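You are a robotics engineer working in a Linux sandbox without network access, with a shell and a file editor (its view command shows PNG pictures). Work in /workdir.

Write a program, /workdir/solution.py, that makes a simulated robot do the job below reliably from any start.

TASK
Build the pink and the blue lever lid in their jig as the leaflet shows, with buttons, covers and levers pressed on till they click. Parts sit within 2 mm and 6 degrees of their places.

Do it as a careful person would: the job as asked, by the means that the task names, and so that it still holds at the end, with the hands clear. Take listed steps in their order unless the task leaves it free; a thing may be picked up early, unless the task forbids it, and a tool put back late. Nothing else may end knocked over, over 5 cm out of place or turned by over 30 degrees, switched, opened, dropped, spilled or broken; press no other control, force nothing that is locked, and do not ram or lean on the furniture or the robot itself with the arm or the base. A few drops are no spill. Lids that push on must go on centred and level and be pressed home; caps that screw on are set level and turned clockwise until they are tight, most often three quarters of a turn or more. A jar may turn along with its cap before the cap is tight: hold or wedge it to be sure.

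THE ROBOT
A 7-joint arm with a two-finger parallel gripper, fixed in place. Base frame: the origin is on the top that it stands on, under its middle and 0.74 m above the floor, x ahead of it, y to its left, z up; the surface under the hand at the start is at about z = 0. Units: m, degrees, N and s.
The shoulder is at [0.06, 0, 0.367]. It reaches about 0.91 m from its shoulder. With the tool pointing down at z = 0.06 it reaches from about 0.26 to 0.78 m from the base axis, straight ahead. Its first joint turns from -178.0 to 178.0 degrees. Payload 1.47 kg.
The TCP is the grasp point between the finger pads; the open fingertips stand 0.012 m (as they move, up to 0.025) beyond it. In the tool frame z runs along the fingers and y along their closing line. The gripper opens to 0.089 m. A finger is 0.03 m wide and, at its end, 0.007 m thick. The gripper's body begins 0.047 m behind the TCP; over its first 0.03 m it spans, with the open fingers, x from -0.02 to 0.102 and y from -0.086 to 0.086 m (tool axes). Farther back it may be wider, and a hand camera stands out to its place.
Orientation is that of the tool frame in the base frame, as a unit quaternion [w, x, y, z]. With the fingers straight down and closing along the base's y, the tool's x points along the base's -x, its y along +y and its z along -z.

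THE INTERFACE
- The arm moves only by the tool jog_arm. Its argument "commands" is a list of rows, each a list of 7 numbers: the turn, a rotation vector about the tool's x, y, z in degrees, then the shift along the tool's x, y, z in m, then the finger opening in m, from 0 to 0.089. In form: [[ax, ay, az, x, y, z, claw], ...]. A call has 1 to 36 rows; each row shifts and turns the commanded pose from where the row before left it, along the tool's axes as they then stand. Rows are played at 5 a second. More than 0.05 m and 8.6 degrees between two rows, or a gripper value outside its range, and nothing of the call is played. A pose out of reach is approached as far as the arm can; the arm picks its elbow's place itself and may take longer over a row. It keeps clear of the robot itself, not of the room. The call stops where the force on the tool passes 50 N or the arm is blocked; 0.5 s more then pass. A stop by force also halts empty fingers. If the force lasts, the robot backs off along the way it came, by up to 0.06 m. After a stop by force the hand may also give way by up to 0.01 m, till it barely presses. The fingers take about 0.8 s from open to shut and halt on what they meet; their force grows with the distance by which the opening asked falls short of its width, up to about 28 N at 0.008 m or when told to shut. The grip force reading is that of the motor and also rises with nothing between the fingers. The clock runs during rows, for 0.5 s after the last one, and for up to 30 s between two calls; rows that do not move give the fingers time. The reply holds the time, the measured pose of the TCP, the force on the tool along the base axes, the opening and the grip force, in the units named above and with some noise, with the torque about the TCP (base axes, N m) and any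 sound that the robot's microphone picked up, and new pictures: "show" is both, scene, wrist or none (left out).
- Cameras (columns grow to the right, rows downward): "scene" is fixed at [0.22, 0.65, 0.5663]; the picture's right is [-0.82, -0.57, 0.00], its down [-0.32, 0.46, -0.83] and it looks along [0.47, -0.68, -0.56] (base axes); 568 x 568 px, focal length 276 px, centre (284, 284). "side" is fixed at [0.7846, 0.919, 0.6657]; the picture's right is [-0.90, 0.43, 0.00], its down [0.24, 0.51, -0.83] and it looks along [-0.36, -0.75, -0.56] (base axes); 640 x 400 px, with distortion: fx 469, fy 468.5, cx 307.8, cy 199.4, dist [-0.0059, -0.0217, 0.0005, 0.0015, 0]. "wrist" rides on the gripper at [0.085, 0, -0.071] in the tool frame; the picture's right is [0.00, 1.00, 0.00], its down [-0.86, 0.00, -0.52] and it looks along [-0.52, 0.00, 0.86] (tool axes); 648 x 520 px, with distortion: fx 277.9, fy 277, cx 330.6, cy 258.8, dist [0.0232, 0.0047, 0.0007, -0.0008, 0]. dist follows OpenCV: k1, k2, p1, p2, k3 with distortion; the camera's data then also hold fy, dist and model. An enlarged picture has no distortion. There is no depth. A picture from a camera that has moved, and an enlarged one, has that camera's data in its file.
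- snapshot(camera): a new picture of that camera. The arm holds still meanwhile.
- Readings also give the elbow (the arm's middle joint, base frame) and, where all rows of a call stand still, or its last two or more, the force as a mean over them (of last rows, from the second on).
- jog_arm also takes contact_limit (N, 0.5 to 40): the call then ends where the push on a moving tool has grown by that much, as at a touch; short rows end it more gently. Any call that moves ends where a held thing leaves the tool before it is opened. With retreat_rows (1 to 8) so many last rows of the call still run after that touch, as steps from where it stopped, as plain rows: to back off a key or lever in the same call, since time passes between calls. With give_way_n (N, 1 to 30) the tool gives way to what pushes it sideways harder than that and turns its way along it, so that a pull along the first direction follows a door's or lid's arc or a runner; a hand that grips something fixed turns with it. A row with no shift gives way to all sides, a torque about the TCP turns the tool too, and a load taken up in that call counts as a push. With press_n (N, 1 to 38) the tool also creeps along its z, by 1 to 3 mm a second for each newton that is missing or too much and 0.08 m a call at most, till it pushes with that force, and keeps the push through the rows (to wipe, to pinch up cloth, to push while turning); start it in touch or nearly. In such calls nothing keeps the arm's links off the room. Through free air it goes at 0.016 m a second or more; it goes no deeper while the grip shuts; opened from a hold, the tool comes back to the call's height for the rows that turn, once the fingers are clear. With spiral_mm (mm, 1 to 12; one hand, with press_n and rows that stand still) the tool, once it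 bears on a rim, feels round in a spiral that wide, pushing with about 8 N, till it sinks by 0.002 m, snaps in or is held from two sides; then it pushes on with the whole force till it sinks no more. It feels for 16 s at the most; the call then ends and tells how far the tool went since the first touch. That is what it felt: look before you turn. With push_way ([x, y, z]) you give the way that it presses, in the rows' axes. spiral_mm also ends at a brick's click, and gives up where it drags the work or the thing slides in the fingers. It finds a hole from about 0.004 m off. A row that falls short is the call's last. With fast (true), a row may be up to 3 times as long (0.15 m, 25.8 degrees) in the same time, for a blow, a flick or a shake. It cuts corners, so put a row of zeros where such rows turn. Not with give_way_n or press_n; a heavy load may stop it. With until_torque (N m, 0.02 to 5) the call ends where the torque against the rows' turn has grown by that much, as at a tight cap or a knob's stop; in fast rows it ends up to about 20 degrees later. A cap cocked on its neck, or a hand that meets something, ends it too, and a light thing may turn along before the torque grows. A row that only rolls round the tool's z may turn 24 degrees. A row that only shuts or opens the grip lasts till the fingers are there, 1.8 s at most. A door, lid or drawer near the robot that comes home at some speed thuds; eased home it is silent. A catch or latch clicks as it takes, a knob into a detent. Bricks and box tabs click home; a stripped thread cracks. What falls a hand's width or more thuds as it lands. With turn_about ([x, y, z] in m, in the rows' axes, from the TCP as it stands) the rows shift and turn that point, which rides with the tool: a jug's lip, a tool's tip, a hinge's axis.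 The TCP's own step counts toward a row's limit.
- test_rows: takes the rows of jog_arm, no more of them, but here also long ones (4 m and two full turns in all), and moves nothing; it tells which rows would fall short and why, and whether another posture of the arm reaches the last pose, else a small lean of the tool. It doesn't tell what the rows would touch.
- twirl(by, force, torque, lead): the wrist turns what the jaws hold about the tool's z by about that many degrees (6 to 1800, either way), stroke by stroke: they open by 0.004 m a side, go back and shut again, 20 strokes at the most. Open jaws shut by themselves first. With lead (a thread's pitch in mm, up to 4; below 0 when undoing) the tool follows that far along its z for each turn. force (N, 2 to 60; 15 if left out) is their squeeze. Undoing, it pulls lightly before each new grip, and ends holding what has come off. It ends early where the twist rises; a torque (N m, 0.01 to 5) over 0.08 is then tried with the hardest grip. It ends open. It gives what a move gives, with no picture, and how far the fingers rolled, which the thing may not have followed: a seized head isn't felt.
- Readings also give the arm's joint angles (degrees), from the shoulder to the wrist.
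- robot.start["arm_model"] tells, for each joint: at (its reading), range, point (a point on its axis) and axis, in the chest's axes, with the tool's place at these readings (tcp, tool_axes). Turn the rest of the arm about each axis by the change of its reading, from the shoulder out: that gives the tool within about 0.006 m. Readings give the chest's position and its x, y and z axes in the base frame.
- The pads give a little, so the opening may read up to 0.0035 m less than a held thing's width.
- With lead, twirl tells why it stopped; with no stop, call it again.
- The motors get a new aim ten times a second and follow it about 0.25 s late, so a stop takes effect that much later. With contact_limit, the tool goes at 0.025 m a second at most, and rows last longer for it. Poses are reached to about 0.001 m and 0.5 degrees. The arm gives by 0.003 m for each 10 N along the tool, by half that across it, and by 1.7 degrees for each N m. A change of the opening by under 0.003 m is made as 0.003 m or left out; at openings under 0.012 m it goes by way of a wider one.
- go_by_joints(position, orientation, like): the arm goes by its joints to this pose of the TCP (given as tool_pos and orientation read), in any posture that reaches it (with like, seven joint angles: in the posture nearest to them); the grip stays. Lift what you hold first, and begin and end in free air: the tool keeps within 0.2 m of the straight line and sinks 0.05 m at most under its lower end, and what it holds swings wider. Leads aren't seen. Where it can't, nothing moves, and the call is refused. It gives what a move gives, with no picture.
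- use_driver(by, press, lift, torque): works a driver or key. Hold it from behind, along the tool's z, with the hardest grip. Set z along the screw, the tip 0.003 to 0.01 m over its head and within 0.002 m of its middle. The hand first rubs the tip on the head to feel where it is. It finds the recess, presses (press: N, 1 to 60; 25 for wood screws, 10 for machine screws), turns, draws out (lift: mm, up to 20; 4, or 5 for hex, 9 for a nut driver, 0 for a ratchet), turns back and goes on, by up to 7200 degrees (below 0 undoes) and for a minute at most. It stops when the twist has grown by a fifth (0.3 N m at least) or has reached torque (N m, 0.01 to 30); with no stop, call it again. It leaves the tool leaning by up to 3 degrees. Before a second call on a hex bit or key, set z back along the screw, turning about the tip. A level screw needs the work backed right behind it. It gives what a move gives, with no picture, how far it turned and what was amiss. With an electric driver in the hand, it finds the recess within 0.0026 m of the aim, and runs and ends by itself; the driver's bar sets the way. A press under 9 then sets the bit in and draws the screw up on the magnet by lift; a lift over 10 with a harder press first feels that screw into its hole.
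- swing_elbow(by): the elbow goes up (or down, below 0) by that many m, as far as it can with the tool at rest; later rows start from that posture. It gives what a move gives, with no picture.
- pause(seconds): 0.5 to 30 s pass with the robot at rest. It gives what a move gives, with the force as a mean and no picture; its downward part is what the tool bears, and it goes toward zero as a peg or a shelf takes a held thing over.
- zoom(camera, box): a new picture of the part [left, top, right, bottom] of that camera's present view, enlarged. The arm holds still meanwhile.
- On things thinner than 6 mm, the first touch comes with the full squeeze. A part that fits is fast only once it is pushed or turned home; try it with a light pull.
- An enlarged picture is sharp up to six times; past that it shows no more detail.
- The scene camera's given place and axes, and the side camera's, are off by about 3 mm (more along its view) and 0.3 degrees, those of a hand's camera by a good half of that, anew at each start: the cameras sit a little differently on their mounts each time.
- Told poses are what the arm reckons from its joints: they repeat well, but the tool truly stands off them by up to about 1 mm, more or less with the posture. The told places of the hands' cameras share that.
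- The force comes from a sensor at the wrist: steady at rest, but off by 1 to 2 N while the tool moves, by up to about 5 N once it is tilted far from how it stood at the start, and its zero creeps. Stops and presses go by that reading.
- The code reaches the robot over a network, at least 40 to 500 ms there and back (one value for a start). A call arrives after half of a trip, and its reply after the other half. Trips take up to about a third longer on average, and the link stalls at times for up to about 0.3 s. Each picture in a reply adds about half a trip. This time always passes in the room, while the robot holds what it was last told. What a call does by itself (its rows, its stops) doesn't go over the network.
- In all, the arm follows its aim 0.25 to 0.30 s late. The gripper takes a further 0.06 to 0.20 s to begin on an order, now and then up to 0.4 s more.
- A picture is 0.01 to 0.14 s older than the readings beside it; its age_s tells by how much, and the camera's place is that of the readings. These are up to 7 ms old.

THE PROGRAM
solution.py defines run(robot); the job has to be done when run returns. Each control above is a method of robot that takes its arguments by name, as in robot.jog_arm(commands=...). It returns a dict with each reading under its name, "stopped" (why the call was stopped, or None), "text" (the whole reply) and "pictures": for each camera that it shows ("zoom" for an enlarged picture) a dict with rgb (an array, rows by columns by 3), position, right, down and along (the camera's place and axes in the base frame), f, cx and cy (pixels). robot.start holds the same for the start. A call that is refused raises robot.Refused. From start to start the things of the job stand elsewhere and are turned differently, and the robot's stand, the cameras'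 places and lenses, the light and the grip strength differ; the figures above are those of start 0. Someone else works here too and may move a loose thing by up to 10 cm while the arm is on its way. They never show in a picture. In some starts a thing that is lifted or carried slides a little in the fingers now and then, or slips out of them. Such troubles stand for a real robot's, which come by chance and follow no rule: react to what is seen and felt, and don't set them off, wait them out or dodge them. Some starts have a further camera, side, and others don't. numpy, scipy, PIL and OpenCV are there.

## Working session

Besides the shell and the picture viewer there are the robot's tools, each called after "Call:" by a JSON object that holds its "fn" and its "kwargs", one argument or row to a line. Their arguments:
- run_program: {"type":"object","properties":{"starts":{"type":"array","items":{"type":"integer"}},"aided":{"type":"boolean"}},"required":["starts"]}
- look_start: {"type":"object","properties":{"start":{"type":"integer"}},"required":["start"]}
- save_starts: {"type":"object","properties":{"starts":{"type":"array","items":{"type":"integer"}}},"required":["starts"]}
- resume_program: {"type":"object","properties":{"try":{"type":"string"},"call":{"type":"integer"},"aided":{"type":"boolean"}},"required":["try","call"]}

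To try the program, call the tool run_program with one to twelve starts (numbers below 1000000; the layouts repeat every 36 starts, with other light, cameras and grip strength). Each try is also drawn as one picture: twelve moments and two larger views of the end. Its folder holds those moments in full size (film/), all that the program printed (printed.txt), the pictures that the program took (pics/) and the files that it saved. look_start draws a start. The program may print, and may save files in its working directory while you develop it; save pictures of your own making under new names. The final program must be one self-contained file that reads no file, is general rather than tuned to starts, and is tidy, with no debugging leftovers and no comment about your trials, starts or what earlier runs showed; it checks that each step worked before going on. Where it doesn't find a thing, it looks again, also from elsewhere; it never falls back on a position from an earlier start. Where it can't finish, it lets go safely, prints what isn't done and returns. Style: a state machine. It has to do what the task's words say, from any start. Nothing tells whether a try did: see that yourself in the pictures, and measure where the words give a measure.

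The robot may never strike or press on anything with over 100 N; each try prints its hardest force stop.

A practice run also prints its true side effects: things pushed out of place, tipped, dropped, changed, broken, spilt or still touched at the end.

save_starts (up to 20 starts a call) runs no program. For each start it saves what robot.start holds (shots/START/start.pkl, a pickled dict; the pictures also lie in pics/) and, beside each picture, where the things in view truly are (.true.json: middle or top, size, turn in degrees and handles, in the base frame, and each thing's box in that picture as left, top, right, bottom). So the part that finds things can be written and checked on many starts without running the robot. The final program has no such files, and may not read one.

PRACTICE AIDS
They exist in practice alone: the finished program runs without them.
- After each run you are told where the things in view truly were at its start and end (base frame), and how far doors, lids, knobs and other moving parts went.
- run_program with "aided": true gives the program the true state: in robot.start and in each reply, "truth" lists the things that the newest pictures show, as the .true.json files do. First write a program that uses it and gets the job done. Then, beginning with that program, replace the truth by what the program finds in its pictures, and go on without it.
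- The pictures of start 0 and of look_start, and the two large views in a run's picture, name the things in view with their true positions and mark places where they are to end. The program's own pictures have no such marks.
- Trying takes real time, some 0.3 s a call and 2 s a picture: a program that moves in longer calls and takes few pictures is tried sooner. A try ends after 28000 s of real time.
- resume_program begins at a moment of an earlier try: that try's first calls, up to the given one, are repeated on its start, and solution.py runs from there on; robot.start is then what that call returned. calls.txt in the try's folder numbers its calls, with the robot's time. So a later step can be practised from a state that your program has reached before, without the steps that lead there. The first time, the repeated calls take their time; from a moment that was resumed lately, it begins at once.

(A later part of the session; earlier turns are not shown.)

```bash
cd /workdir/dev; cat src/a_geometry.py src/b_things.py
```

```text
"""Builds the pink and the blue lever lid in their jig.

Lengths are in millimetres and angles in degrees; poses are 4 x 4 matrices.
The program finds leaflet, jig and parts by fitting their shapes to pictures,
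and works through the leaflet's steps with the state machine in class Job.
"""
from collections import namedtuple
from dataclasses import dataclass, field, replace
from functools import cached_property, lru_cache
from itertools import product

import cv2
import numpy as np
from scipy.spatial.transform import Rotation

# ---------------------------------------------------------------- geometry

X, Y, Z = np.eye(3)
SAME = np.eye(4)
inverse = np.linalg.inv
norm = np.linalg.norm


def frame(at=(0, 0, 0), turn=(0, 0, 0)):
    """The pose at a place, turned by a rotation vector."""
    pose = np.eye(4)
    pose[:3, :3] = cv2.Rodrigues(np.radians(np.array(turn, float)))[0]
    pose[:3, 3] = at
    return pose


def turned(axis, angle):
    return frame(turn=axis * angle)


def moved(pose, points):
    """The points, given in the axes of the pose, in the axes that the pose is given in."""
    return np.asarray(points) @ pose[:3, :3].T + pose[:3, 3]


def place_of(pose):
    return pose[..., :3, 3]


def turn_of(pose):
    return Rotation.from_matrix(pose[..., :3, :3]).as_rotvec(degrees=True)


def heading_of(vector):
    return np.degrees(np.arctan2(vector[..., 1], vector[..., 0]))


def tilt_of(pose):
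    return np.degrees(np.arccos(np.clip(pose[2, 2], -1, 1)))


def wrapped(angle):
    return (angle + 180) % 360 - 180


def unit(vectors):
    return vectors / np.maximum(norm(vectors, axis=-1, keepdims=True), 1e-9)


def swing(start, end):
    """The shortest turn that takes one direction to another, as a rotation vector."""
    axis = np.cross(start, end)
    return unit(axis) * np.degrees(np.arctan2(norm(axis), np.dot(start, end)))


def compass(angles):
    """Level unit vectors with these headings."""
    angles = np.radians(angles)
    return np.stack([np.cos(angles), np.sin(angles), np.zeros_like(angles)], -1)


def spaced(start, end, step):
    """Evenly spaced points between two ends, without the ends."""
    start, end = np.array(start, float), np.array(end, float)
    count = max(1, round(norm(end - start) / step))
    return start + np.outer((np.arange(count) + 0.5) / count, end - start)


def strokes(pairs, step):
    """Rows of (point, tangent) along straight lines."""
    rows = [np.empty((0, 6))]
    for start, end in pairs:
        points = spaced(start, end, step)
        rows.append(np.c_[points, np.tile(unit(np.subtract(end, start)), (len(points), 1))])
    return np.vstack(rows)


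# ------------------------------------------------------------------ shapes

class Round:
    """A cylinder, or with another radius at its top a cone, about an upright axis."""

    def __init__(self, radius, bottom, top, top_radius=None, x=0, cut=False):
        self.radii = (radius, top_radius or radius)
        self.heights = (bottom, top)
        self.axis = X * x
        self.cut = cut
        rim = compass(np.arange(0, 360, 15))
        self.corners = np.vstack([self.axis + rim * r + Z * z for r, z in zip(self.radii, self.heights)])

    def distance(self, points):
        z = points[..., 2]
        wall = np.hypot(points[..., 0] - self.axis[0], points[..., 1]) - np.interp(z, self.heights, self.radii)
        return np.maximum(wall, np.maximum(self.heights[0] - z, z - self.heights[1]))

    def edges(self, step):
        rows = []
        for radius, z in zip(self.radii, self.heights):
            angles = np.linspace(0, 360, max(16, round(2 * np.pi * radius / step)), endpoint=False)
            rows.append(np.c_[self.axis + compass(angles) * radius + Z * z, compass(angles + 90)])
        return np.vstack(rows)

    def limbs(self, eye, step):
        """The two lines along which the wall turns away from the eye."""
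        toward = eye - self.axis
        if self.cut or self.radii[0] != self.radii[1] or norm(toward[:2]) <= self.radii[0]:
            return strokes([], step)
        aside = np.degrees(np.arccos(self.radii[0] / norm(toward[:2])))
        feet = self.axis + compass(heading_of(toward) + np.array([aside, -aside])) * self.radii[0]
        return strokes([(foot + Z * self.heights[0], foot + Z * self.heights[1]) for foot in feet], step)


class Prism:
    """A convex anticlockwise outline between two heights, all of it set in a pose."""

    def __init__(self, outline, bottom, top, pose=SAME, cut=False):
        flat = np.c_[outline, np.zeros(len(outline))]
        self.corners = moved(pose, np.vstack([flat + Z * bottom, flat + Z * top]))
        outward = np.vstack([unit(np.cross(np.roll(flat, -1, 0) - flat, Z)), -Z, Z])
        self.normals = outward @ pose[:3, :3].T
        self.offsets = (self.corners @ self.normals.T).max(0)
        self.cut = cut

    def distance(self, points):
        return (points @ self.normals.T - self.offsets).max(-1)

    def edges(self, step):
        low, high = np.split(self.corners, 2)
        return strokes([*zip(low, np.roll(low, 1, 0)), *zip(high, np.roll(high, 1, 0)), *zip(low, high)], step)

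    def limbs(self, eye, step):
        return strokes([], step)


def box(x, y, z, cut=False):
    x, y = sorted(x), sorted(y)
    return Prism([(x[0], y[0]), (x[1], y[0]), (x[1], y[1]), (x[0], y[1])], *z, cut=cut)


class Shape:
    """Pieces that are added or cut away in their order, and marks: further lines to be seen."""

    def __init__(self, pieces, step=1.5, marks=None):
        self.pieces, self.step = pieces, step
        self.marks = strokes([], step) if marks is None else marks
        self.solids = [piece.corners for piece in pieces if not piece.cut]
        self.corners = np.vstack(self.solids)
        self.bounds = box(*zip(self.corners.min(0), self.corners.max(0)))
        self.middle = self.bounds.corners.mean(0)
        self.radius = norm(self.corners - self.middle, axis=1).max()

    def distance(self, points):
        """About how far the points are outside the shape; below zero inside."""
        result = np.full(points.shape[:-1], np.inf)
        for piece in self.pieces:
            distance = piece.distance(points)
            result = np.maximum(result, -distance) if piece.cut else np.minimum(result, distance)
        return result

    def filled(self, lines):
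        """The share of a small ring round each line's point that lies in the material."""
        first = unit(np.cross(lines[:, 3:], [0.31, 0.53, 0.79]))
        second = np.cross(lines[:, 3:], first)
        ring = 0.2 * compass(np.arange(0, 360, 12))
        points = lines[:, None, :3] + ring[:, :1] * first[:, None] + ring[:, 1:2] * second[:, None]
        return (self.distance(points) < 0).mean(1)

    @cached_property
    def edges(self):
        lines = np.vstack([piece.edges(self.step) for piece in self.pieces])
        lines = lines[np.unique(lines[:, :3].round(2) + 0.0, axis=0, return_index=True)[1]]
        share = self.filled(lines)
        creased = (abs(share - 0.5) > 0.08) & (abs(share - 0.5) < 0.45)
        return np.vstack([lines[creased], self.marks])

    def lines(self, eye):
        limbs = np.vstack([piece.limbs(eye, self.step) for piece in self.pieces])
        return np.vstack([self.edges, limbs[abs(self.filled(limbs) - 0.5) < 0.1]])

    def hides(self, points, eye):
        """Which of the points the shape hides from the eye (all in the shape's axes)."""
        rays = unit(eye - points)
        nearest = ((self.middle - points) * rays).sum(1)
        travelled = np.maximum(nearest - self.radius, 0.6)
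        hidden = np.zeros(len(points), bool)
        active = np.flatnonzero(norm(points + rays * nearest[:, None] - self.middle, axis=1) < self.radius)
        while len(active):
            distance = self.distance(points[active] + rays[active] * travelled[active, None])
            hidden[active] = distance < -0.12
            travelled[active] += np.maximum(distance, 0.5)
            active = active[~hidden[active] & (travelled[active] < nearest[active] + self.radius)]
        return hidden


def label_marks(x):
    corners = [(x - 25, 39, 12.2), (x + 25, 39, 12.2), (x + 25, 53, 12.2), (x - 25, 53, 12.2)]
    return strokes(zip(corners, np.roll(corners, 1, 0)), 3)


def nest_pieces(x):
    return [Round(36, 11, 26, x=x), Round(26.2, 20, 60, x=x, cut=True), Round(26.2, 24.5, 26, 27.7, x=x, cut=True),
            Round(18.2, 12, 60, x=x, cut=True), Round(18.2, 19, 20, 19.2, x=x, cut=True)]


JIG = Shape([box((-99, 99), (-44, 54), (0, 12)), box((-123, 123), (-12, 12), (0, 4)), *nest_pieces(55), *nest_pieces(-55)], 3,
            np.vstack([label_marks(55), label_marks(-55)]))

VALVE = Shape([Round(17.5, 0, 3.3), Round(3.5, 3.3, 45), Round(3.5, 45, 46, 2.5)])
SEAL = Shape([Round(17, 0, 3), Round(7, 3, 11), Round(3.9, 0, 11, cut=True)])
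STOPPER = Shape([Round(21.5, 0, 4, 25.5), Round(25.5, 4, 23), Round(25.5, 23, 24, 24.5), Round(22.4, 13.3, 60, cut=True),
                 Round(3.9, 0, 13.3, cut=True), Round(12.5, 0, 9, cut=True)], 2)
BUTTON = Shape([Round(7, 0, 10), Round(7, 10, 11, 2), Round(3.8, 0, 8, cut=True)], 1)
COVER = Shape([Round(30, 0, 26.8), Prism([(14.4, -7.6), (29, -7.6), (33.9, 0), (29, 7.6), (14.4, 7.6)], 18, 26.8),
               Round(30, 0, 18), box((-29, 14.4), (-7.6, 7.6), (18, 26.8), cut=True),
               box((-31, -28), (-7.6, 7.6), (18, 28), cut=True), Round(9, 15, 18, cut=True),
               Round(26, 0, 15, cut=True)], 2)
LEVER = Shape([box((-12.5, 33), (-7, 7), (0.4, 3.6)), box((29.2, 33), (-7, 7), (-5, 0.4)),
               Prism([(-12.5, -8.9), (-12.5, 8.9), (-28.4, 8.9), (-31.5, 7.6), (-32.8, 4.5), (-32.8, -4.5),
                      (-31.5, -7.6), (-28.4, -8.9)], 0.7, 8.5)])
SPRING = Shape([Round(5.8, 0, 15.7), Round(4.7, 0, 15.7, cut=True)], 0.8)
REST = Shape([box((-24.7, 24.7), (-15.5, 15.5), (0, 4)), box((-24.7, 24.7), (-4.7, 4.7), (4, 17.5))], 2)
LEAFLET = Shape([Prism([(-56, 264), (92, 0), (95, 0), (-54, 266)], -210, 210, frame(turn=np.full(3, 120 / np.sqrt(3)))),
                 box((-210, 210), (-97, 93), (0, 2))], 10)
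WALLS = Shape([box((-900, 900), (-300, -105), (0, 1200)), box((-900, -650), (-105, 1200), (0, 1200)),
               box((650, 900), (-105, 1200), (0, 1200))])
BENCH = box((-620, 620), (-85, 660), (-10, 10))
TABLE = Shape([box((-1500, 1500), (-1500, 1500), (-100, 0))])
POLE = Shape([Round(32, 100, 1000)], 10)
STAND = Shape([box((-138, 139), (-131, 217), (69, 103)), Round(110, 0, 69), Round(63, 103, 290, x=60),
               Round(100, 290, 440, x=60)], 10)


@dataclass(eq=False)
class Kind:
    """A kind of thing: its colours, and the turns from upright in which it can lie on the bench."""
    name: str
    shape: Shape
    colours: tuple
    lies: tuple = ((0, 0, 0),)
    is_round: bool = True


KINDS = {kind.name: kind for kind in (
    Kind("valve", VALVE, ("pale",), ((0, 0, 0), (0, 108, 0))),
    Kind("seal", SEAL, ("orange",), ((0, 0, 0), (0, 180, 0))),
    Kind("stopper", STOPPER, ("pink", "blue"), ((0, 0, 0), (0, 90, 0), (0, 180, 0))),
    Kind("spring", SPRING, ("wire",), ((0, 0, 0), (0, 90, 0))),
    Kind("button", BUTTON, ("red",), ((0, 0, 0), (0, 90, 0), (0, 180, 0))),
    Kind("cover", COVER, ("pink", "blue"), ((0, 0, 0), (0, -90, 0), (0, 180, 0)), False),
    Kind("lever", LEVER, ("pale",), ((0, -5, 0), (90, 0, 0), (-90, 0, 0), (180, 0, 0)), False),
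    Kind("rest", REST, ("black",), is_round=False))}
JIG_KIND = Kind("jig", JIG, ("grey",), is_round=False)


@dataclass(eq=False)
class Thing:
    """Something in the room. The margin is the distance to keep from it, the weight how well it was seen."""
    name: str
    shape: Shape
    pose: np.ndarray
    margin: float = 1.5
    colour: str = ""
    weight: float = 0
    examined: bool = False
    tints: list = field(default_factory=list)

    @property
    def middle(self):
        return moved(self.pose, self.shape.middle)

    @property
    def corners(self):
        return moved(self.pose, self.shape.corners)

    def stands_over(self, point):
        footprint = cv2.convexHull(np.float32(self.corners[:, :2]))
        return cv2.pointPolygonTest(footprint, (float(point[0]), float(point[1])), True) > -3


def fingertip(gap):
    """How far the fingertips stand beyond the TCP at this opening."""
    return 12 + 55 * (np.sqrt(1 - (0.6448 - (89 - gap) / 110) ** 2) - 0.7644)


def hand_boxes(gap):
    """The hand as ranges of x, y and z in the tool's axes: first the two blades, then the rest."""
    half, tip = gap / 2, fingertip(gap)
    fingers = [((-x, x), sorted((side * (half + inner), side * (half + outer))), (tip - back, tip - front))
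               for x, inner, outer, front, back in ((15, 0, 7, 0, 42), (9, 7, 12.5, 14, 42), (15, 3, 17, 42, 56),
                                                    (16, 3, 27, 56, 70))
               for side in (1, -1)]
    reach = 50 + 0.41 * gap
    return fingers + [((-21, 21), (-reach, reach), (-80, -47)), ((-38, 38), (-55, 55), (-150, -80)),
                      ((62, 104), (-22, 22), (-102, -52)), ((38, 80), (-15, 15), (-150, -95)),
                      ((-78, -38), (-28, 28), (-155, -85))]


@lru_cache(None)
def hand_shape(gap):
    return Shape([box(*ranges) for ranges in hand_boxes(gap)[:9]], 5)


@lru_cache(None)
def hand_balls(gap):
    """Rows of (x, y, z, radius) that cover the hand's surface."""
    rows = []
    for number, ranges in enumerate(hand_boxes(gap)):
        step, radius = (5, 0) if number < 4 else (9, 1.5) if number < 8 else (18, 4)
        grid = np.array(list(product(*(np.linspace(a, b, int(np.ceil((b - a) / step)) + 1) for a, b in ranges))))
        skin = grid[box(*ranges).distance(grid) > -0.01]
        rows.append(np.c_[skin, np.full(len(skin), radius)])
    return np.vstack(rows)
```

```bash
cd /workdir/dev; cat src/c_vision.py src/e_finding.py
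```

```text
# ---------------------------------------------------------------- pictures

CUBE = np.array(list(product((-1, 1), repeat=3)))


def painted(outlines, size):
    mask = np.zeros(tuple(size[::-1]), np.uint8)
    for outline in outlines:
        cv2.fillConvexPoly(mask, np.int32(outline.clip(-6e4, 6e4) * 8), 1, shift=3)
    return mask


def disc(radius):
    return cv2.getStructuringElement(cv2.MORPH_ELLIPSE, (2 * round(min(radius, 20)) + 1,) * 2)


class View:
    """A picture, freed of distortion, with its camera's pose and the screens that hide parts of it."""

    def __init__(self, picture, pose=None, screens=()):
        self.rgb = np.ascontiguousarray(picture["rgb"], np.uint8)
        self.size = np.array(self.rgb.shape[1::-1])
        self.focal = picture["f"]
        self.centre = np.array([picture["cx"], picture["cy"]]) - 0.5
        if "dist" in picture:
            ideal = np.array([[self.focal, 0, self.centre[0]], [0, self.focal, self.centre[1]], [0, 0, 1]])
            lens = ideal * np.diag([0, picture["fy"] / self.focal - 1, 0]) + ideal
            self.rgb = cv2.undistort(self.rgb, lens, np.array(picture["dist"]), None, ideal)
        if pose is None:
            axes = np.column_stack([picture["right"], picture["down"], picture["along"]])
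            pose = frame(np.array(picture["position"]) * 1000, Rotation.from_matrix(axes).as_rotvec(degrees=True))
        self.pose = pose
        self.screens = list(screens)

    @property
    def eye(self):
        return place_of(self.pose)

    def project(self, points):
        local = (np.asarray(points) - self.eye) @ self.pose[:3, :3]
        return self.centre + self.focal * local[..., :2] / np.maximum(local[..., 2:], 1)

    def on_level(self, pixels, height):
        """Where the rays through the pixels meet a level plane."""
        flat = (np.asarray(pixels) - self.centre) / self.focal
        rays = np.concatenate([flat, np.ones_like(flat[..., :1])], -1) @ self.pose[:3, :3].T
        return self.eye + rays * (height - self.eye[2]) / np.minimum(rays[..., 2:], -0.05)

    def scale(self, points):
        """Pixels to the millimetre at the points."""
        return self.focal / np.maximum((np.asarray(points) - self.eye) @ self.pose[:3, 2], 1)

    @property
    def bench_scale(self):
        return self.scale(self.on_level(self.size / 2, 0))

    def frames(self, points):
        pixels = self.project(points)
        return ((pixels > 3) & (pixels < self.size - 4)).all(-1)

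    def shows(self, points, screens=()):
        """Which points lie in the picture and behind none of the screens."""
        shown = self.frames(points)
        for screen in [*self.screens, *screens]:
            back = inverse(screen.pose)
            shown[shown] = ~screen.shape.hides(moved(back, points[shown]), moved(back, self.eye))
        return shown

    @cached_property
    def slopes(self):
        """The colours' slopes along the rows and along the columns, in units of the picture's grain."""
        smooth = cv2.GaussianBlur(self.rgb.astype(np.float32), (0, 0), 1.0)
        across, down = (cv2.Sobel(smooth, -1, *order, scale=1 / 8) for order in ((1, 0), (0, 1)))
        grain = 1.0 + 1.5 * np.median(norm(across[::4, ::4], axis=-1))
        return across / grain, down / grain

    @cached_property
    def tones(self):
        """Each pixel's redness, brightness and blueness, as logarithms."""
        red, green, blue = np.log(cv2.GaussianBlur(self.rgb.astype(np.float32), (0, 0), 1) + 10).transpose(2, 0, 1)
        return np.dstack([red - green, green, blue - green])

    @cached_property
    def contrasts(self):
        """How each pixel's tones differ from those of the green bench top round it."""
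        red, _, blue = self.tones.transpose(2, 0, 1)
        green = (red < -0.22) & (red + blue < -0.18)
        usual = np.median(blue[green]) if green.any() else 0
        top = cv2.erode(np.uint8(green & (cv2.blur(blue, (5, 5)) < usual + 0.05)), np.ones((7, 7)))
        sums = cv2.resize(np.dstack([self.tones, np.ones_like(red)]) * top[..., None], None, fx=0.125, fy=0.125,
                          interpolation=cv2.INTER_AREA)
        sums = cv2.GaussianBlur(sums, (0, 0), 2.5) + 0.01 * cv2.GaussianBlur(sums, (0, 0), 12) + 1e-5 * sums.mean((0, 1))
        return self.tones - cv2.resize(sums[..., :3] / (sums[..., 3:] + 1e-12), tuple(self.size))

    @cached_property
    def covered(self):
        """How surely each pixel shows something else than the bench top, from 0 to 1; slits and bores count as covered."""
        red, bright, blue = self.contrasts.transpose(2, 0, 1)
        strangeness = np.maximum(red + 0.8 * blue.clip(0) + 0.3 * (bright - 0.15).clip(0), 2.4 * cv2.blur(blue, (3, 3)))
        covered = np.clip(strangeness / 0.16 - 0.5, 0, 1)
        covered = cv2.morphologyEx(covered, cv2.MORPH_CLOSE, disc(1.2 * self.bench_scale))
        _, labels, stats, _ = cv2.connectedComponentsWithStats(np.uint8(covered < 0.7))
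        return np.maximum(covered, ((stats[:, 4] < 90 * self.bench_scale ** 2)[labels]) & (labels > 0))

    @cached_property
    def colours(self):
        """For each colour's name the pixels that may have it. Glare turns any colour white."""
        red, _, blue = self.tones.transpose(2, 0, 1)
        bright = self.contrasts[..., 1]
        plain = (red > -0.13) & (red < 0.18) & (abs(blue) < 0.18)
        glare = 0.7 * (plain & (bright > 0.5))
        glints = cv2.dilate(cv2.morphologyEx(bright, cv2.MORPH_TOPHAT, disc(2 * self.bench_scale)), disc(2 * self.bench_scale))
        return {"pale": plain * np.clip(1 + 2 * bright, 0, 1), "black": plain * np.clip(-8 * bright, 0, 1),
                "grey": 1.0 * (red < 0.18), "wire": (red < 0.18) * np.clip(8 * glints - 0.6, 0, 1),
                "orange": 1.0 * ((red > 0.2) & (blue < -0.15)),
                "red": np.maximum((red > 0.35) & (blue > -0.22), 0.5 * (red > 0.12)),
                "pink": np.maximum((red > 0.1) & (red < 0.75) & (blue > -0.15), glare),
                "blue": np.maximum((red < -0.03) & (blue - red > 0.12), glare)}

    def outlines(self, shape, pose, grow=0):
        """Convex polygons that make up the silhouette of the shape, grown by so much."""
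        steps = grow * CUBE if grow else np.zeros((1, 3))
        solids = [self.ahead(moved(pose, solid[:, None] + steps).reshape(-1, 3)) for solid in shape.solids]
        return [cv2.convexHull(np.float32(self.project(corners)))[:, 0] for corners in solids if len(corners)]

    def ahead(self, corners):
        """The corners of as much of a convex solid as lies ahead of the camera."""
        depths = (corners - self.eye) @ self.pose[:3, 2] - 25
        front = depths > 0
        shares = depths[front, None] / (depths[front, None] - depths[~front])
        cuts = corners[front, None] + shares[..., None] * (corners[~front] - corners[front, None])
        return np.vstack([corners[front], cuts.reshape(-1, 3)])

    def silhouette(self, things, grow=0):
        """The pixels that the things cover, each grown by so many times its margin."""
        return painted([outline for thing in things for outline in
                        self.outlines(thing.shape, thing.pose, grow * thing.margin)], self.size) > 0

    def edges_near(self, pixels, normals, reach):
        """Offsets and weights of the four clearest edges that cross each pixel's normal within reach."""
        steps = np.arange(-np.ceil(reach) - 1, np.ceil(reach) + 1.1, 0.7)
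        spots = (pixels[:, None] + normals[:, None] * steps[:, None]).astype(np.float32)
        across, down = (cv2.remap(slope, spots, None, cv2.INTER_LINEAR) for slope in self.slopes)
        nx, ny = normals.astype(np.float32).T[:, :, None, None]
        strength = norm(across * nx + down * ny, axis=-1)
        aligned = np.maximum(strength - 1.2 * norm(down * nx - across * ny, axis=-1), 0)[:, 1:-1]
        before, here, after = strength[:, :-2], strength[:, 1:-1], strength[:, 2:]
        weights = ((here > before) & (here >= after)) * aligned ** 2 / (aligned ** 2 + 1 + 2 * aligned)
        offsets = steps[1:-1] + 0.35 * (before - after) / np.minimum(before - 2 * here + after, -1e-6)
        best = np.argsort(-weights, axis=1)[:, :4]
        return np.take_along_axis(offsets, best, 1).clip(-999, 999), np.take_along_axis(weights, best, 1)


Fit = namedtuple("Fit", "pose support seen")


def sight_lines(view, shape, pose, screens):
    """The shape's visible edge points and, for each, the normal in the picture."""
    lines = shape.lines(moved(inverse(pose), view.eye))
    points, tangents = moved(pose, lines[:, :3]), lines[:, 3:] @ pose[:3, :3].T
    along = view.project(points + 0.1 * tangents) - view.project(points)
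    keep = view.shows(points, [Thing("", shape, pose), *screens]) & (norm(along, axis=1) > 0.03 * view.scale(points))
    return points[keep], unit(along[keep]) @ [[0, 1], [-1, 0]]


def fit(shape, pose, views, spread, screens=(), axes=SAME, pivot=None, mount_spread=(0,) * 6):
    """Moves a shape till its edges lie on those in the views.

    The spread says how far off the pose may be: three shifts along the axes, and three turns about
    them through the pivot. With a mount_spread the views' common camera mount is corrected as well.
    The support is the share of the visible edges that were found.
    """
    spreads = np.array([*spread, *mount_spread], float)
    free = spreads > 0
    pivot = shape.middle if pivot is None else pivot
    basis = axes[:3, :3]
    total = np.zeros(free.sum())
    random = np.random.default_rng(0)
    support = seen = 0
    for scatter, starts in ((1, 60), (0.4, 20), (0.1, 1), (0.03, 1)):
        origin = moved(pose, pivot)
        gathered = []
        for view in views:
            points, normals = sight_lines(view, shape, pose, screens)
            if len(points) < 5:
                continue
            pixels, scale = view.project(points), view.scale(points)
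            slant = -((pixels - view.centre) * normals).sum(1) / view.focal
            pull = np.c_[normals, slant] @ view.pose[:3, :3].T
            effect = np.c_[pull @ basis, np.radians(np.cross(points - origin, pull)) @ basis,
                           -pull @ view.pose[:3, :3], -np.radians(np.cross(points - view.eye, pull)) @ view.pose[:3, :3]]
            effect = effect[:, free] * spreads[free]
            blur = max(0.2, 0.8 / np.median(scale))
            reach = 2.2 * scatter * np.percentile(norm(effect, axis=1), 90) + 4 * blur
            offsets, weights = view.edges_near(pixels, normals, reach * np.median(scale))
            gathered.append((effect, offsets / scale[:, None], weights, np.full(len(points), blur)))
        if not gathered:
            return Fit(pose, 0, 0)
        effect, offsets, weights, blur = (np.concatenate(column) for column in zip(*gathered))
        tries = scatter * random.normal(size=(starts, len(total))) * (np.arange(starts) > 0)[:, None]
        step, support = settle(effect, offsets, weights, blur, tries, total, scatter)
        seen = len(effect) * shape.step
        total += step
        change = np.zeros(12)
        change[free] = step * spreads[free]
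        pose = frame(origin + basis @ change[:3], basis @ change[3:6]) @ frame(-origin) @ pose
        for view in views:
            view.pose = view.pose @ frame(change[6:9], change[9:])
    return Fit(pose, support, seen)


def settle(effect, offsets, weights, blur, tries, total, scatter):
    """Lets each try slide onto the nearest edges; gives the best one and its support."""
    count = effect.shape[1]
    worth = min(0.25, 60 / len(effect))
    products = (effect[:, :, None] * effect[:, None]).reshape(len(effect), -1)
    wide = 0.4 * scatter * np.percentile(norm(effect, axis=1), 75)
    for share in (1, 0.7, 0.5, 0.3, 0.15, 0, 0, 0):
        width = blur + share * wide
        misses = offsets - (tries @ effect.T)[..., None]
        pulls = weights * np.exp(-0.5 * (misses / width[:, None]) ** 2)
        held = pulls.sum(-1)
        trust = worth * np.minimum(held, 1) / width ** 2
        miss = (pulls * misses).sum(-1) / (held + 1e-9)
        stiffness = (trust @ products).reshape(-1, count, count) + np.eye(count)
        tries = tries + np.linalg.solve(stiffness, ((trust * miss) @ effect - total - tries)[..., None])[..., 0]
    found = pulls.max(-1)
    best = np.argmax(worth * found.sum(1) - 0.25 * ((total + tries) ** 2).sum(1))
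    return tries[best], found[best].mean()


# ----------------------------------------------------------------- finding

def find_leaflet(views):
    """Tries every place and heading for a sheet that is brighter than what lies round it."""
    up = unit(np.array([0, -149, 266]))
    corners = [Y * 95 + X * x + up * s for x, s in ((-210, 0), (210, 0), (210, 305), (-210, 305))]
    border = strokes(zip(corners, np.roll(corners, -1, 0)), 50)
    outward = 16 * np.cross(border[:, 3:], np.cross(X, up))
    grid = np.array(list(product(range(-300, 900, 20), range(-800, 800, 20), [0])))
    places = grid[abs(norm(grid - PIVOT, axis=1) - 580) < 280]
    headings = np.arange(0, 360, 5)
    scores = np.zeros((len(headings), len(places)))
    for view in views:
        bright = cv2.blur(cv2.morphologyEx(view.rgb.min(-1), cv2.MORPH_CLOSE, np.ones((3, 3))), (3, 3)) / np.float32(80)
        for row, heading in zip(scores, headings):
            facing = (view.eye - places) @ compass(heading + 90) > 0
            probes = places[facing, None] + moved(turned(Z, heading), border[:, :3] + [outward, -outward])[:, None]
            if facing.any():
                outer, inner = (cv2.remap(bright, view.project(side).astype(np.float32), None, cv2.INTER_LINEAR,
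                                          borderValue=np.nan) for side in probes)
                row[facing] += np.nan_to_num(np.clip(inner - outer, -1, 1)).mean(1)
    row, column = np.unravel_index(scores.argmax(), scores.shape)
    away = (PIVOT - places[column]) @ compass(headings[row] + 90) < 0
    pose = frame(places[column], Z * (headings[row] + 180 * away))
    return fit(LEAFLET, pose, views, (12, 12, 0, 0, 0, 3))


def lying(shape, turn, heading, place):
    """The pose in which the shape, turned so, lies on the bench with its middle over the place."""
    pose = turned(Z, heading) @ frame(turn=turn)
    return frame([*(place - moved(pose, shape.middle))[:2], -moved(pose, shape.corners)[:, 2].min()]) @ pose


Match = namedtuple("Match", "pose area share shown")


class Patch:
    """The part of a view round one spot that is not bench top, at about a pixel to the millimetre."""

    def __init__(self, view, spot, clear, size):
        self.view = view
        rows, columns = np.nonzero(spot)
        self.place = view.on_level(np.array([columns.mean(), rows.mean()]), 8)
        self.zoom = min(1, 1.3 / view.scale(self.place), 200 / size / view.scale(self.place))
        self.unit = self.zoom * view.scale(self.place)
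        rim = size * view.scale(self.place)
        self.corner = np.array([columns.min(), rows.min()]) - rim
        self.size = np.int32((np.array([np.ptp(columns), np.ptp(rows)]) + 2 * rim) * self.zoom)
        self.clear, self.spot = self.cut(clear), self.cut(spot)
        self.covered = self.cut(view.covered) * self.clear

    def cut(self, picture):
        shift = np.c_[np.eye(2), -self.corner] * self.zoom
        return cv2.warpAffine(cv2.blur(np.float32(picture), (round(1 / self.zoom),) * 2), shift, tuple(self.size))

    def evidence(self, colour):
        """Above zero where a pixel speaks for a thing of this colour, below where it speaks against one."""
        return self.covered * (1.2 * self.cut(self.view.colours[colour]) + 0.8) - self.clear

    def match(self, shape, pose, evidence, slide=True):
        """The pose slid to where its silhouette gathers most evidence."""
        outlines = [(outline - self.corner) * self.zoom for outline in self.view.outlines(shape, pose)]
        low, high = np.floor(np.vstack(outlines).min(0)), np.ceil(np.vstack(outlines).max(0))
        if (high - low >= self.size - 1).any():
            return Match(pose, 0, 0, 0)
        mask = np.float32(painted([outline - low for outline in outlines], np.int32(high - low + 1)))
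        sums = cv2.matchTemplate(evidence, mask, cv2.TM_CCORR)
        if slide:
            sums *= cv2.matchTemplate(self.spot, mask, cv2.TM_CCORR) > 0.3 * min(mask.sum(), self.spot.sum())
            x, y = cv2.minMaxLoc(sums)[3]
            middle = moved(pose, shape.middle)
            pose = frame(self.view.on_level(self.view.project(middle) + ((x, y) - low) / self.zoom, middle[2]) - middle) @ pose
        else:
            x, y = np.int32(low.clip(0, np.array(sums.shape[::-1]) - 1))
        shown = (self.clear[y:y + mask.shape[0], x:x + mask.shape[1]] * mask).sum() / mask.sum()
        return Match(pose, sums[y, x] / self.unit ** 2, sums[y, x] / mask.sum() / max(shown, 0.5), shown)

    def guesses(self, kind):
        """For each way in which a kind can lie: its colour, the evidence for it and its matches, the best first."""
        colour = max(kind.colours, key=lambda name: (self.evidence(name) * self.spot).sum())
        evidence = self.evidence(colour)
        if (evidence.clip(0) * self.spot).sum() < 0.12 * (kind.shape.radius * self.unit) ** 2:
            return
        for turn in kind.lies:
            level = max(np.abs(turn)) in (0, 180)
            count = 1 if kind.is_round and level else 12 if kind.shape.radius < 12 else 36 if kind.name != "jig" else 72
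            matches = [self.match(kind.shape, lying(kind.shape, turn, heading, self.place), evidence)
                       for heading in np.arange(count) * 360 / count]
            yield colour, evidence, sorted(matches, key=lambda match: -match.area)


def support_of(shape, pose, view, screens, blur):
    """The share of the shape's visible edges that have an edge of the picture within the blur."""
    points, normals = sight_lines(view, shape, pose, screens)
    if len(points) < 5:
        return 0
    scale = view.scale(points)
    offsets, weights = view.edges_near(view.project(points), normals, 3 * blur * np.median(scale))
    return (weights * np.exp(-0.5 * (offsets / scale[:, None] / blur) ** 2)).max(1).mean()


def explain(patch, kinds, screens):
    """The thing that accounts best for the patch, or None."""
    view, ranked = patch.view, [(0, None)]
    guesses = [(kind, *guess) for kind in kinds for guess in patch.guesses(kind)]
    most = max([1, *(matches[0].area for *_, matches in guesses if matches[0].share > 0.3)])
    for kind, colour, evidence, matches in guesses:
        least = max(0.75 * most, 0.8 * matches[0].area, 1)
        poses = [match.pose for match in matches if match.area > least and match.share > 0.3]
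        poses.sort(key=lambda pose: -support_of(kind.shape, pose, view, screens, 1.2))
        for pose in poses[:1 if kind.is_round else 3]:
            turn = 0 if len(matches) == 1 else 8 if kind.shape.radius < 100 else 3
            loose = kind.name == "lever"
            found = fit(kind.shape, pose, [view], (1.5, 1.5, 5 * loose, 2 * loose, 6 * loose, turn), screens,
                        axes=turned(Z, heading_of(pose[:3, 0])))
            match = patch.match(kind.shape, found.pose, evidence, slide=False)
            if match.share > 0.35 and found.support > 0.15:
                weight = min(view.scale(patch.place), 4) * match.shown ** 3
                merit = match.area / most + found.support + 0.12 * (tilt_of(found.pose) < 40)
                ranked.append((merit, Thing(kind.name, kind.shape, found.pose, colour=colour, weight=weight)))
                ranked[-1][1].info = (round(match.area), round(float(match.share), 2), round(float(match.shown), 2), round(float(found.support), 2))  #dbg
    return max(ranked, key=lambda pair: pair[0])[1]


def bench_pixels(view, screens, bench):
    """The pixels that look at the bench top past the screens."""
    pixels = np.stack(np.meshgrid(*map(np.arange, view.size)), -1)
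    on_bench = BENCH.distance(moved(inverse(bench), view.on_level(pixels, 0))) < 0
    hidden = cv2.dilate(np.uint8(view.silhouette([*view.screens, *screens], 1.5)), disc(1.5 * view.bench_scale))
    return on_bench & (hidden == 0)


def sightings(view, kinds, screens, clear):
    """The things of these kinds that lie in the clear pixels, and the places of doubtful spots."""
    scale = view.bench_scale
    left = cv2.morphologyEx(np.uint8((view.covered > 0.5) & clear), cv2.MORPH_CLOSE, disc(scale))
    radii = [kind.shape.radius for kind in kinds]
    things, doubts = [], []
    while True:
        left = cv2.morphologyEx(left, cv2.MORPH_OPEN, disc(1.3 * scale))
        count, labels, stats, _ = cv2.connectedComponentsWithStats(left)
        if count < 2 or stats[1:, 4].max() < (0.8 * min(radii) * scale) ** 2:
            return things, doubts
        spot = labels == 1 + stats[1:, 4].argmax()
        patch = Patch(view, spot, clear, 1.5 * max(radii))
        thing = explain(patch, kinds, [*screens, *things])
        taken = view.silhouette([thing], 1) if thing else spot
        if not (taken & spot).any():
            thing, taken = None, spot
        if thing and view.frames(thing.corners).mean() > 0.9:
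            things.append(thing)
        else:
            doubts.append(thing.middle if thing else patch.place)
        clear = clear & ~taken
        left[taken] = 0


def fit_held(part, view, hand, pivot):
    """Where a held part is: as it was taken, or else slid down between the fingers."""
    axes, turn = turned(Z, heading_of(hand[:3, 1]) - 90), 0.7 * (not KINDS[part.name].is_round)
    found = fit(part.shape, part.pose, [view], (0.3, 0.4, 1, 0.5, 2, turn), axes=axes, pivot=pivot)
    for drop in (3, 8):
        if found.support < 0.42:
            slid = fit(part.shape, raised(part.pose, -drop), [view], (0.4, 0.4, 2.5, 0.5, 5, turn), axes=axes, pivot=pivot)
            found = slid if slid.support > found.support + 0.07 else found
    return found


def label_contrast(jig, views):
    """By how much the label at the jig's +x is redder than the other one."""
    lines = [moved(jig, spaced((x - 23, 46, 12), (x + 23, 46, 12), 2)) for x in (55, -55)]
    pink, blue = (np.median([cv2.remap(view.tones[..., 0], np.float32([view.project(line)]), None, cv2.INTER_LINEAR)
                             for view in views]) for line in lines)
    return pink - blue


def tint_of(view, thing):
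    """How bright and creamy a pale thing looks against the bench."""
    _, bright, blue = np.median(view.contrasts[view.silhouette([thing])], 0)
    return bright - 10 * blue
```

```bash
cd /workdir/dev; cat src/d_arm.py src/f_moving.py
```

```text
# --------------------------------------------------------------------- arm

PIVOT = 60 * X
SHOULDER = PIVOT + 367 * Z
WRIST = -247 * Z  # in the tool's axes
OPEN = 89


def polar(pose):
    """A hand pose as azimuth, radius, height, two leans and spin; at no spin the camera is outermost."""
    offset = place_of(pose) - PIVOT
    local = turned(Z, -heading_of(offset)) @ pose
    lean = swing(-Z, local[:3, 2])
    spin = heading_of((frame(turn=-lean) @ local)[:3, 0])
    return np.array([heading_of(offset), norm(offset[:2]), offset[2], lean[0], lean[1], spin])


def spin_of(pose):
    """The spin of a hand whose closing line is level."""
    return wrapped(heading_of(pose[:3, 1]) + 90 - heading_of(place_of(pose) - PIVOT))


def from_polar(azimuth, radius, height, roll, pitch, spin):
    return (frame(PIVOT + compass(azimuth) * radius + Z * height, Z * azimuth) @ frame(turn=(roll, pitch, 0))
            @ turned(Z, spin) @ turned(X, 180))


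def sweep(start, goal, step=36):
    """The poses of an arc round the robot, close enough together for rows of a move."""
    first, last = polar(start), polar(goal)
    change = last - first
    length = norm([np.radians(change[0]) * max(first[1], last[1]), change[1], change[2]])
    angle = abs(change[0] + change[5]) + norm(change[3:5]) + abs(change[0]) * np.radians(norm(last[3:5]) + norm(change[3:5]))
    count = int(max(1, np.ceil(length / step), np.ceil(angle / 8)))
    return [from_polar(*first + change * (k + 1) / count) for k in range(count)]


def line(start, goal, step=36):
    """The poses of a straight move."""
    change = inverse(start) @ goal
    shift, turn = place_of(change), turn_of(change)
    count = int(max(1, np.ceil(norm(shift) / step), np.ceil(norm(turn) / 8)))
    return [start @ frame(shift * (k + 1) / count, turn * (k + 1) / count) for k in range(count)]


def between(first, last):
    """The postures of a straight move by the joints, with both ends."""
    return list(np.linspace(first, last, 2 + int((abs(last - first) * [4, 4, 3, 3, 2, 2, 1]).max() / 8)))


def raised(pose, by):
    return frame(Z * by) @ pose


def backed(pose, by):
    return pose @ frame(-Z * by)


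def agree(first, second, shift, turn):
    change = inverse(first) @ second
    return norm(place_of(change)) < shift and norm(turn_of(change)) < turn


class Chain:
    """The arm's joints, from the model that the robot gives of itself."""

    def __init__(self, start, tool):
        model, chest = start["arm_model"], np.array(start["chest axes"])
        self.zero, self.tool = np.array(model["at"]), tool
        self.low, self.high = np.array(model["range"]).T + [[6], [-6]]
        self.low[3], self.high[3] = 36, self.high[3] + 4  # the elbow may fold nearly shut, but not stretch out
        self.points = (np.array(model["point"]) @ chest + start["chest position"]) * 1000
        self.axes = unit(np.array(model["axis"]) @ chest)

    def forward(self, joints):
        """The tool's pose, and each joint's place and axis."""
        pose, points, axes = SAME, [], []
        for point, axis, angle in zip(self.points, self.axes, joints - self.zero):
            points.append(moved(pose, point))
            axes.append(pose[:3, :3] @ axis)
            step = turned(axis, angle)
            step[:3, 3] = point - step[:3, :3] @ point
            pose = pose @ step
        return pose @ self.tool, np.array(points), np.array(axes)

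    def solve(self, goal, joints, rounds=6, ease=np.ones(7)):
        """The posture near this one that reaches the goal within the joints' ranges, or None."""
        for _ in range(rounds):
            pose, points, axes = self.forward(joints)
            twist = cv2.Rodrigues(goal[:3, :3] @ pose[:3, :3].T)[0].ravel()
            error = np.r_[place_of(goal) - place_of(pose), 200 * twist]
            if norm(error) < 0.5:
                return joints if (joints > self.low).all() and (joints < self.high).all() else None
            effect = np.c_[np.cross(axes, place_of(pose) - points), 200 * axes].T * ease
            step = ease * np.degrees(effect.T @ np.linalg.solve(effect @ effect.T + 30 * np.eye(6), error))
            joints = joints + step / max(1, abs(step).max() / 20)
        return None

    def plain(self, goal):
        """The posture for a goal that keeps the elbow upright, or None."""
        azimuth, radius, *_, spin = polar(goal)
        guess = np.array([azimuth, radius / 10 - 15, 0, 200 - radius / 5, 0, radius / 12, -spin])
        return self.solve(goal, guess, 25, np.array([1, 1, 0.3, 1, 1, 1, 1]))

    def follow(self, poses, joints):
        """The postures in which the arm would pass the poses, or None."""
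        postures = []
        for pose in poses:
            joints = self.solve(pose, joints)
            if joints is None:
                return None
            postures.append(joints)
        return postures

    def balls(self, joints):
        """Rows of (x, y, z, radius) that cover the arm from the upper arm to the wrist."""
        tool, points, axes = self.forward(joints)
        wrist = moved(tool, WRIST)
        links = ((points[1], points[2], 60), (points[3], points[5], 66), (points[5], wrist, 58),
                 (wrist, moved(tool, -160 * Z), 48), (points[3] - 45 * axes[3], points[3] + 45 * axes[3], 58))
        return np.vstack([np.c_[np.linspace(a, b, 6), np.full(6, radius)] for a, b, radius in links])


class Arm:
    """The robot's controls in millimetres. The aim is the pose that the robot was last told."""

    def __init__(self, robot):
        self.robot = robot
        self.clicks = 0
        self.read(robot.start)
        self.aim, self.claw = self.pose, min(self.gap, OPEN)
        self.chain = Chain(robot.start, self.pose)

    def read(self, reply):
        turn = Rotation.from_quat(np.roll(reply["orientation"], -1)).as_rotvec(degrees=True)
        self.pose = frame(np.array(reply["tool_pos"]) * 1000, turn)
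        self.joints = np.array(reply["joint angles"], float)
        self.gap = reply["finger_gap"] * 1000
        self.force = np.array(reply.get("mean force", reply["wrist_force"]), float)
        self.stopped = reply["stopped"]
        self.clicks += any(sound in str(reply.get("heard", "")) for sound in ("snap", "click"))
        trace(self, reply)  #dbg

    def play(self, poses, claw=None, **options):
        """Goes through the poses; False if the robot stopped on the way."""
        self.claw = self.claw if claw is None else claw
        for first in range(0, len(poses), 36):
            path = [self.aim, *poses[first:first + 36]]
            steps = [inverse(a) @ b for a, b in zip(path, path[1:])]
            rows = [[*turn_of(step).tolist(), *(place_of(step) / 1000).tolist(), self.claw / 1000] for step in steps]
            self.read(self.robot.jog_arm(commands=rows, **options))
            self.aim = path[-1]
            if self.stopped:
                self.aim = self.pose.copy()
                if "contact_limit" in options:
                    way = unit(place_of(path[-1]) - place_of(path[0]))
                    self.aim = frame(way * (way @ (place_of(self.pose) - place_of(path[0])))) @ path[0]
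                return False
        return True

    def go(self, goal, step=36, **options):
        """A straight move through free air, after which aim and pose have to agree."""
        arrived = self.play(line(self.aim, goal, step), **options)
        self.trim()
        return arrived

    def trim(self):
        """Draws the aim toward the pose, so that small errors in keeping track of it die away."""
        error = inverse(self.aim) @ self.pose
        share = 1 if norm(place_of(error)) > 2.5 else 0.12
        self.aim = self.aim @ frame(share * place_of(error), share * turn_of(error))

    def feel(self, goal, limit, step=3):
        """A slow straight move that ends at a touch; True if it touched."""
        return not self.play(line(self.aim, goal, step), contact_limit=limit)

    def centre(self, goal, within, point=(0, 0, 0)):
        """Overdrives the aim sideways till this point of the hand, whose joints stick a little, stands as at the goal."""
        for _ in range(4):
            error = (moved(goal, point) - moved(self.pose, point)) * (1, 1, 0)
            if norm(error) > within:
                self.play([frame(0.7 * error) @ self.aim])

    def rub(self, depth, radius):
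        """Bears down and goes round a small circle, so that what is held slips off a rim."""
        low = raised(self.aim, -depth)
        self.play([low, *(frame(radius * way) @ low for way in compass(np.arange(0, 361, 45))), low])

    def grip(self, claw):
        self.play([self.aim], claw)

    def rest(self):
        self.read(self.robot.pause(seconds=0.5))

    def take_posture(self, joints):
        """Goes straight by the joints; where the robot declines that, the hand takes the same way by rows."""
        goal = self.chain.forward(joints)[0]
        turn = np.roll(Rotation.from_matrix(goal[:3, :3]).as_quat(), 1)
        try:
            self.read(self.robot.go_by_joints(position=(place_of(goal) / 1000).tolist(), orientation=turn.tolist(),
                                              like=joints.tolist()))
        except self.robot.Refused:
            note('REFUSED', joints)  #dbg
            stops = [self.aim, *(self.chain.forward(posture)[0] for posture in between(self.joints, joints)[1:])]
            return self.play([pose for a, b in zip(stops, stops[1:]) for pose in line(a, b)])
        self.aim = self.pose if self.stopped else goal
        return not self.stopped
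# ------------------------------------------------------------------ moving

class Trouble(Exception):
    """A step did not go as it should."""


class NoWay(Trouble):
    """There is no free way to a pose; nothing has moved."""


class Room:
    """The things that are known to be there: those that stay, and those that lie loose on the bench."""

    def __init__(self):
        self.table = Thing("table", TABLE, SAME, 0)
        self.stand = Thing("stand", STAND, SAME, 4)
        self.fixed = [self.table, self.stand, Thing("pole", POLE, frame((-100, 163, 0)), 5)]
        self.loose = []

    def named(self, name):
        return [thing for thing in self.loose if thing.name == name]

    def screens(self, *but):
        return [thing for thing in self.fixed if thing not in but and thing.name not in ("table", "walls")]

    def clearance(self, balls, but=()):
        """How far the balls are from the things, beyond their margins; 40 at most."""
        points, radii = balls[:, :3], balls[:, 3]
        middle = points.mean(0)
        reach = (norm(points - middle, axis=1) + radii).max()
        least = 40
        for thing in self.fixed + self.loose:
            limit = thing.shape.radius + thing.margin + least
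            if thing not in but and norm(thing.middle - middle) < limit + reach:
                local = moved(inverse(thing.pose), points)
                near = thing.shape.bounds.distance(local) - radii < thing.margin + least
                if near.any():
                    least = min(least, (thing.shape.distance(local[near]) - radii[near]).min() - thing.margin)
        return least


class Pilot:
    """Plans and makes the moves that keep clear of the room. The load is a thing whose pose is that in the hand."""
    TOP = 330

    def __init__(self, arm, room):
        self.arm, self.room = arm, room
        self.load = None

    def hand_clearance(self, pose, gap, but=(), load=None):
        balls = hand_balls(round(gap))
        if load:
            balls = np.vstack([balls, np.c_[load.corners, np.zeros(len(load.shape.corners))]])
        return self.room.clearance(np.c_[moved(pose, balls[:, :3]), balls[:, 3]], but)

    def arm_clearance(self, joints):
        return self.room.clearance(self.arm.chain.balls(joints), [self.room.stand])

    def reaches(self, *poses):
        postures = (self.arm.chain.plain(pose) for pose in poses)
        return all(joints is not None and abs(joints[6]) < 162 and self.arm_clearance(joints) > 3 for joints in postures)

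    def passable(self, postures, gap, berth):
        """Whether the way is free; toward its ends the hand may come closer to things than the berth."""
        poses = [self.arm.chain.forward(joints)[0] for joints in postures]
        gone = np.r_[0, np.cumsum(norm(np.diff(place_of(np.array(poses)), axis=0), axis=1))]
        first, last = (self.hand_clearance(pose, gap, load=self.load) - 1.5 for pose in (poses[0], poses[-1]))
        needs = np.minimum(berth, np.minimum(first + 0.1 * gone, last + 0.1 * (gone[-1] - gone)))
        least = min(0, self.arm_clearance(postures[0]) - 3)
        return (all(self.hand_clearance(pose, gap, load=self.load) >= need for pose, need in zip(poses, needs))
                and all(self.arm_clearance(joints) >= least for joints in postures))

    def route(self, goal, gap):
        """The lowest way to the goal, as poses that lead up, postures that lead across and poses that lead down."""
        chain, aim = self.arm.chain, self.arm.aim
        ends = polar(aim), polar(goal)
        if (abs(ends[1] - ends[0]) < [10, 120, 120, 20, 20, 45]).all():
            postures = chain.follow([aim, *line(aim, goal, 12)], self.arm.joints)
            if postures and self.passable(postures, gap, 12):
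                return line(aim, goal), [], []
        level = max(ends[0][2], ends[1][2], 75)
        heights = [*sorted({min(level + rise, max(level, self.TOP)) for rise in (0, 30, 70, 130, 330)}), 150]
        rings = (0, 999), (300, 580), (390, 400), (280, 290)
        for berth, height, (near, far), upright in product((12, 2), heights, rings, (False, True)):
            first, last = (from_polar(azimuth, np.clip(radius, near, far), height, *np.array(lean) * (not upright), spin)
                           for azimuth, radius, _, *lean, spin in ends)
            up = chain.follow([aim, *sweep(aim, first, 18)], self.arm.joints)
            posture = chain.plain(last) if up else None
            down = posture is not None and chain.follow(sweep(last, goal, 18), posture)
            if down and self.passable(up + between(up[-1], posture) + down, gap, berth):
                across = np.linspace(up[-1], posture, 2 + int(abs(posture - up[-1])[0] / 70))[1:]
                return sweep(aim, first), across, sweep(last, goal)
        raise NoWay("there is no free way for the arm")

    def travel(self, goal, claw=None):
        """Goes to the goal, with the fingers at this opening."""
        arm = self.arm
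        up, across, down = self.route(goal, max(arm.gap, claw or 0))
        up = [] if claw in (None, arm.claw) and agree(arm.aim, up[-1], 1, 1) else up
        arrived = arm.play(up, claw) and all(arm.take_posture(joints) for joints in across)
        if not (arrived and (agree(arm.aim, goal, 1, 1) or arm.play(down))):
            raise Trouble(f"the arm {arm.stopped}")
        arm.trim()

    def try_travel(self, goal, claw=None):
        """Goes to the goal if there is a way, and tells whether there was."""
        try:
            if not self.reaches(goal):
                return False
            self.travel(goal, claw)
        except NoWay:
            return False
        return True


class Eye:
    """The hand's camera."""

    def __init__(self, robot, arm):
        self.robot, self.arm = robot, arm
        self.plain = View(robot.start["pictures"]["wrist"])
        self.mount = inverse(arm.pose) @ self.plain.pose

    def preview(self, pose):
        """The plain view's geometry with the hand in this pose."""
        self.plain.pose = pose @ self.mount
        return self.plain

    def take(self, window):
        """An enlarged picture of the window, taken at rest."""
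        self.arm.rest()
        picture = self.robot.zoom(camera="wrist", box=[int(side) for side in window])["pictures"]["zoom"]
        hand = Thing("hand", hand_shape(round(self.arm.gap)), self.arm.pose)
        view = View(picture, self.arm.pose @ self.mount, [hand])
        keep(view, self.arm)  #dbg
        return view

    def look(self, points):
        """A picture that just holds the points."""
        plain = self.preview(self.arm.pose)
        pixels = plain.project(points.reshape(-1, 3))
        size = plain.size * np.clip((np.ptp(pixels, axis=0) / plain.size).max(), 1 / 6, 0.98)
        corner = np.clip((pixels.min(0) + pixels.max(0) - size) / 2, 1, plain.size - size - 1)
        return self.take([*corner, *(corner + size)])

    def look_round(self, place, radius):
        return self.look(place + radius * compass(np.arange(0, 360, 30)))
```

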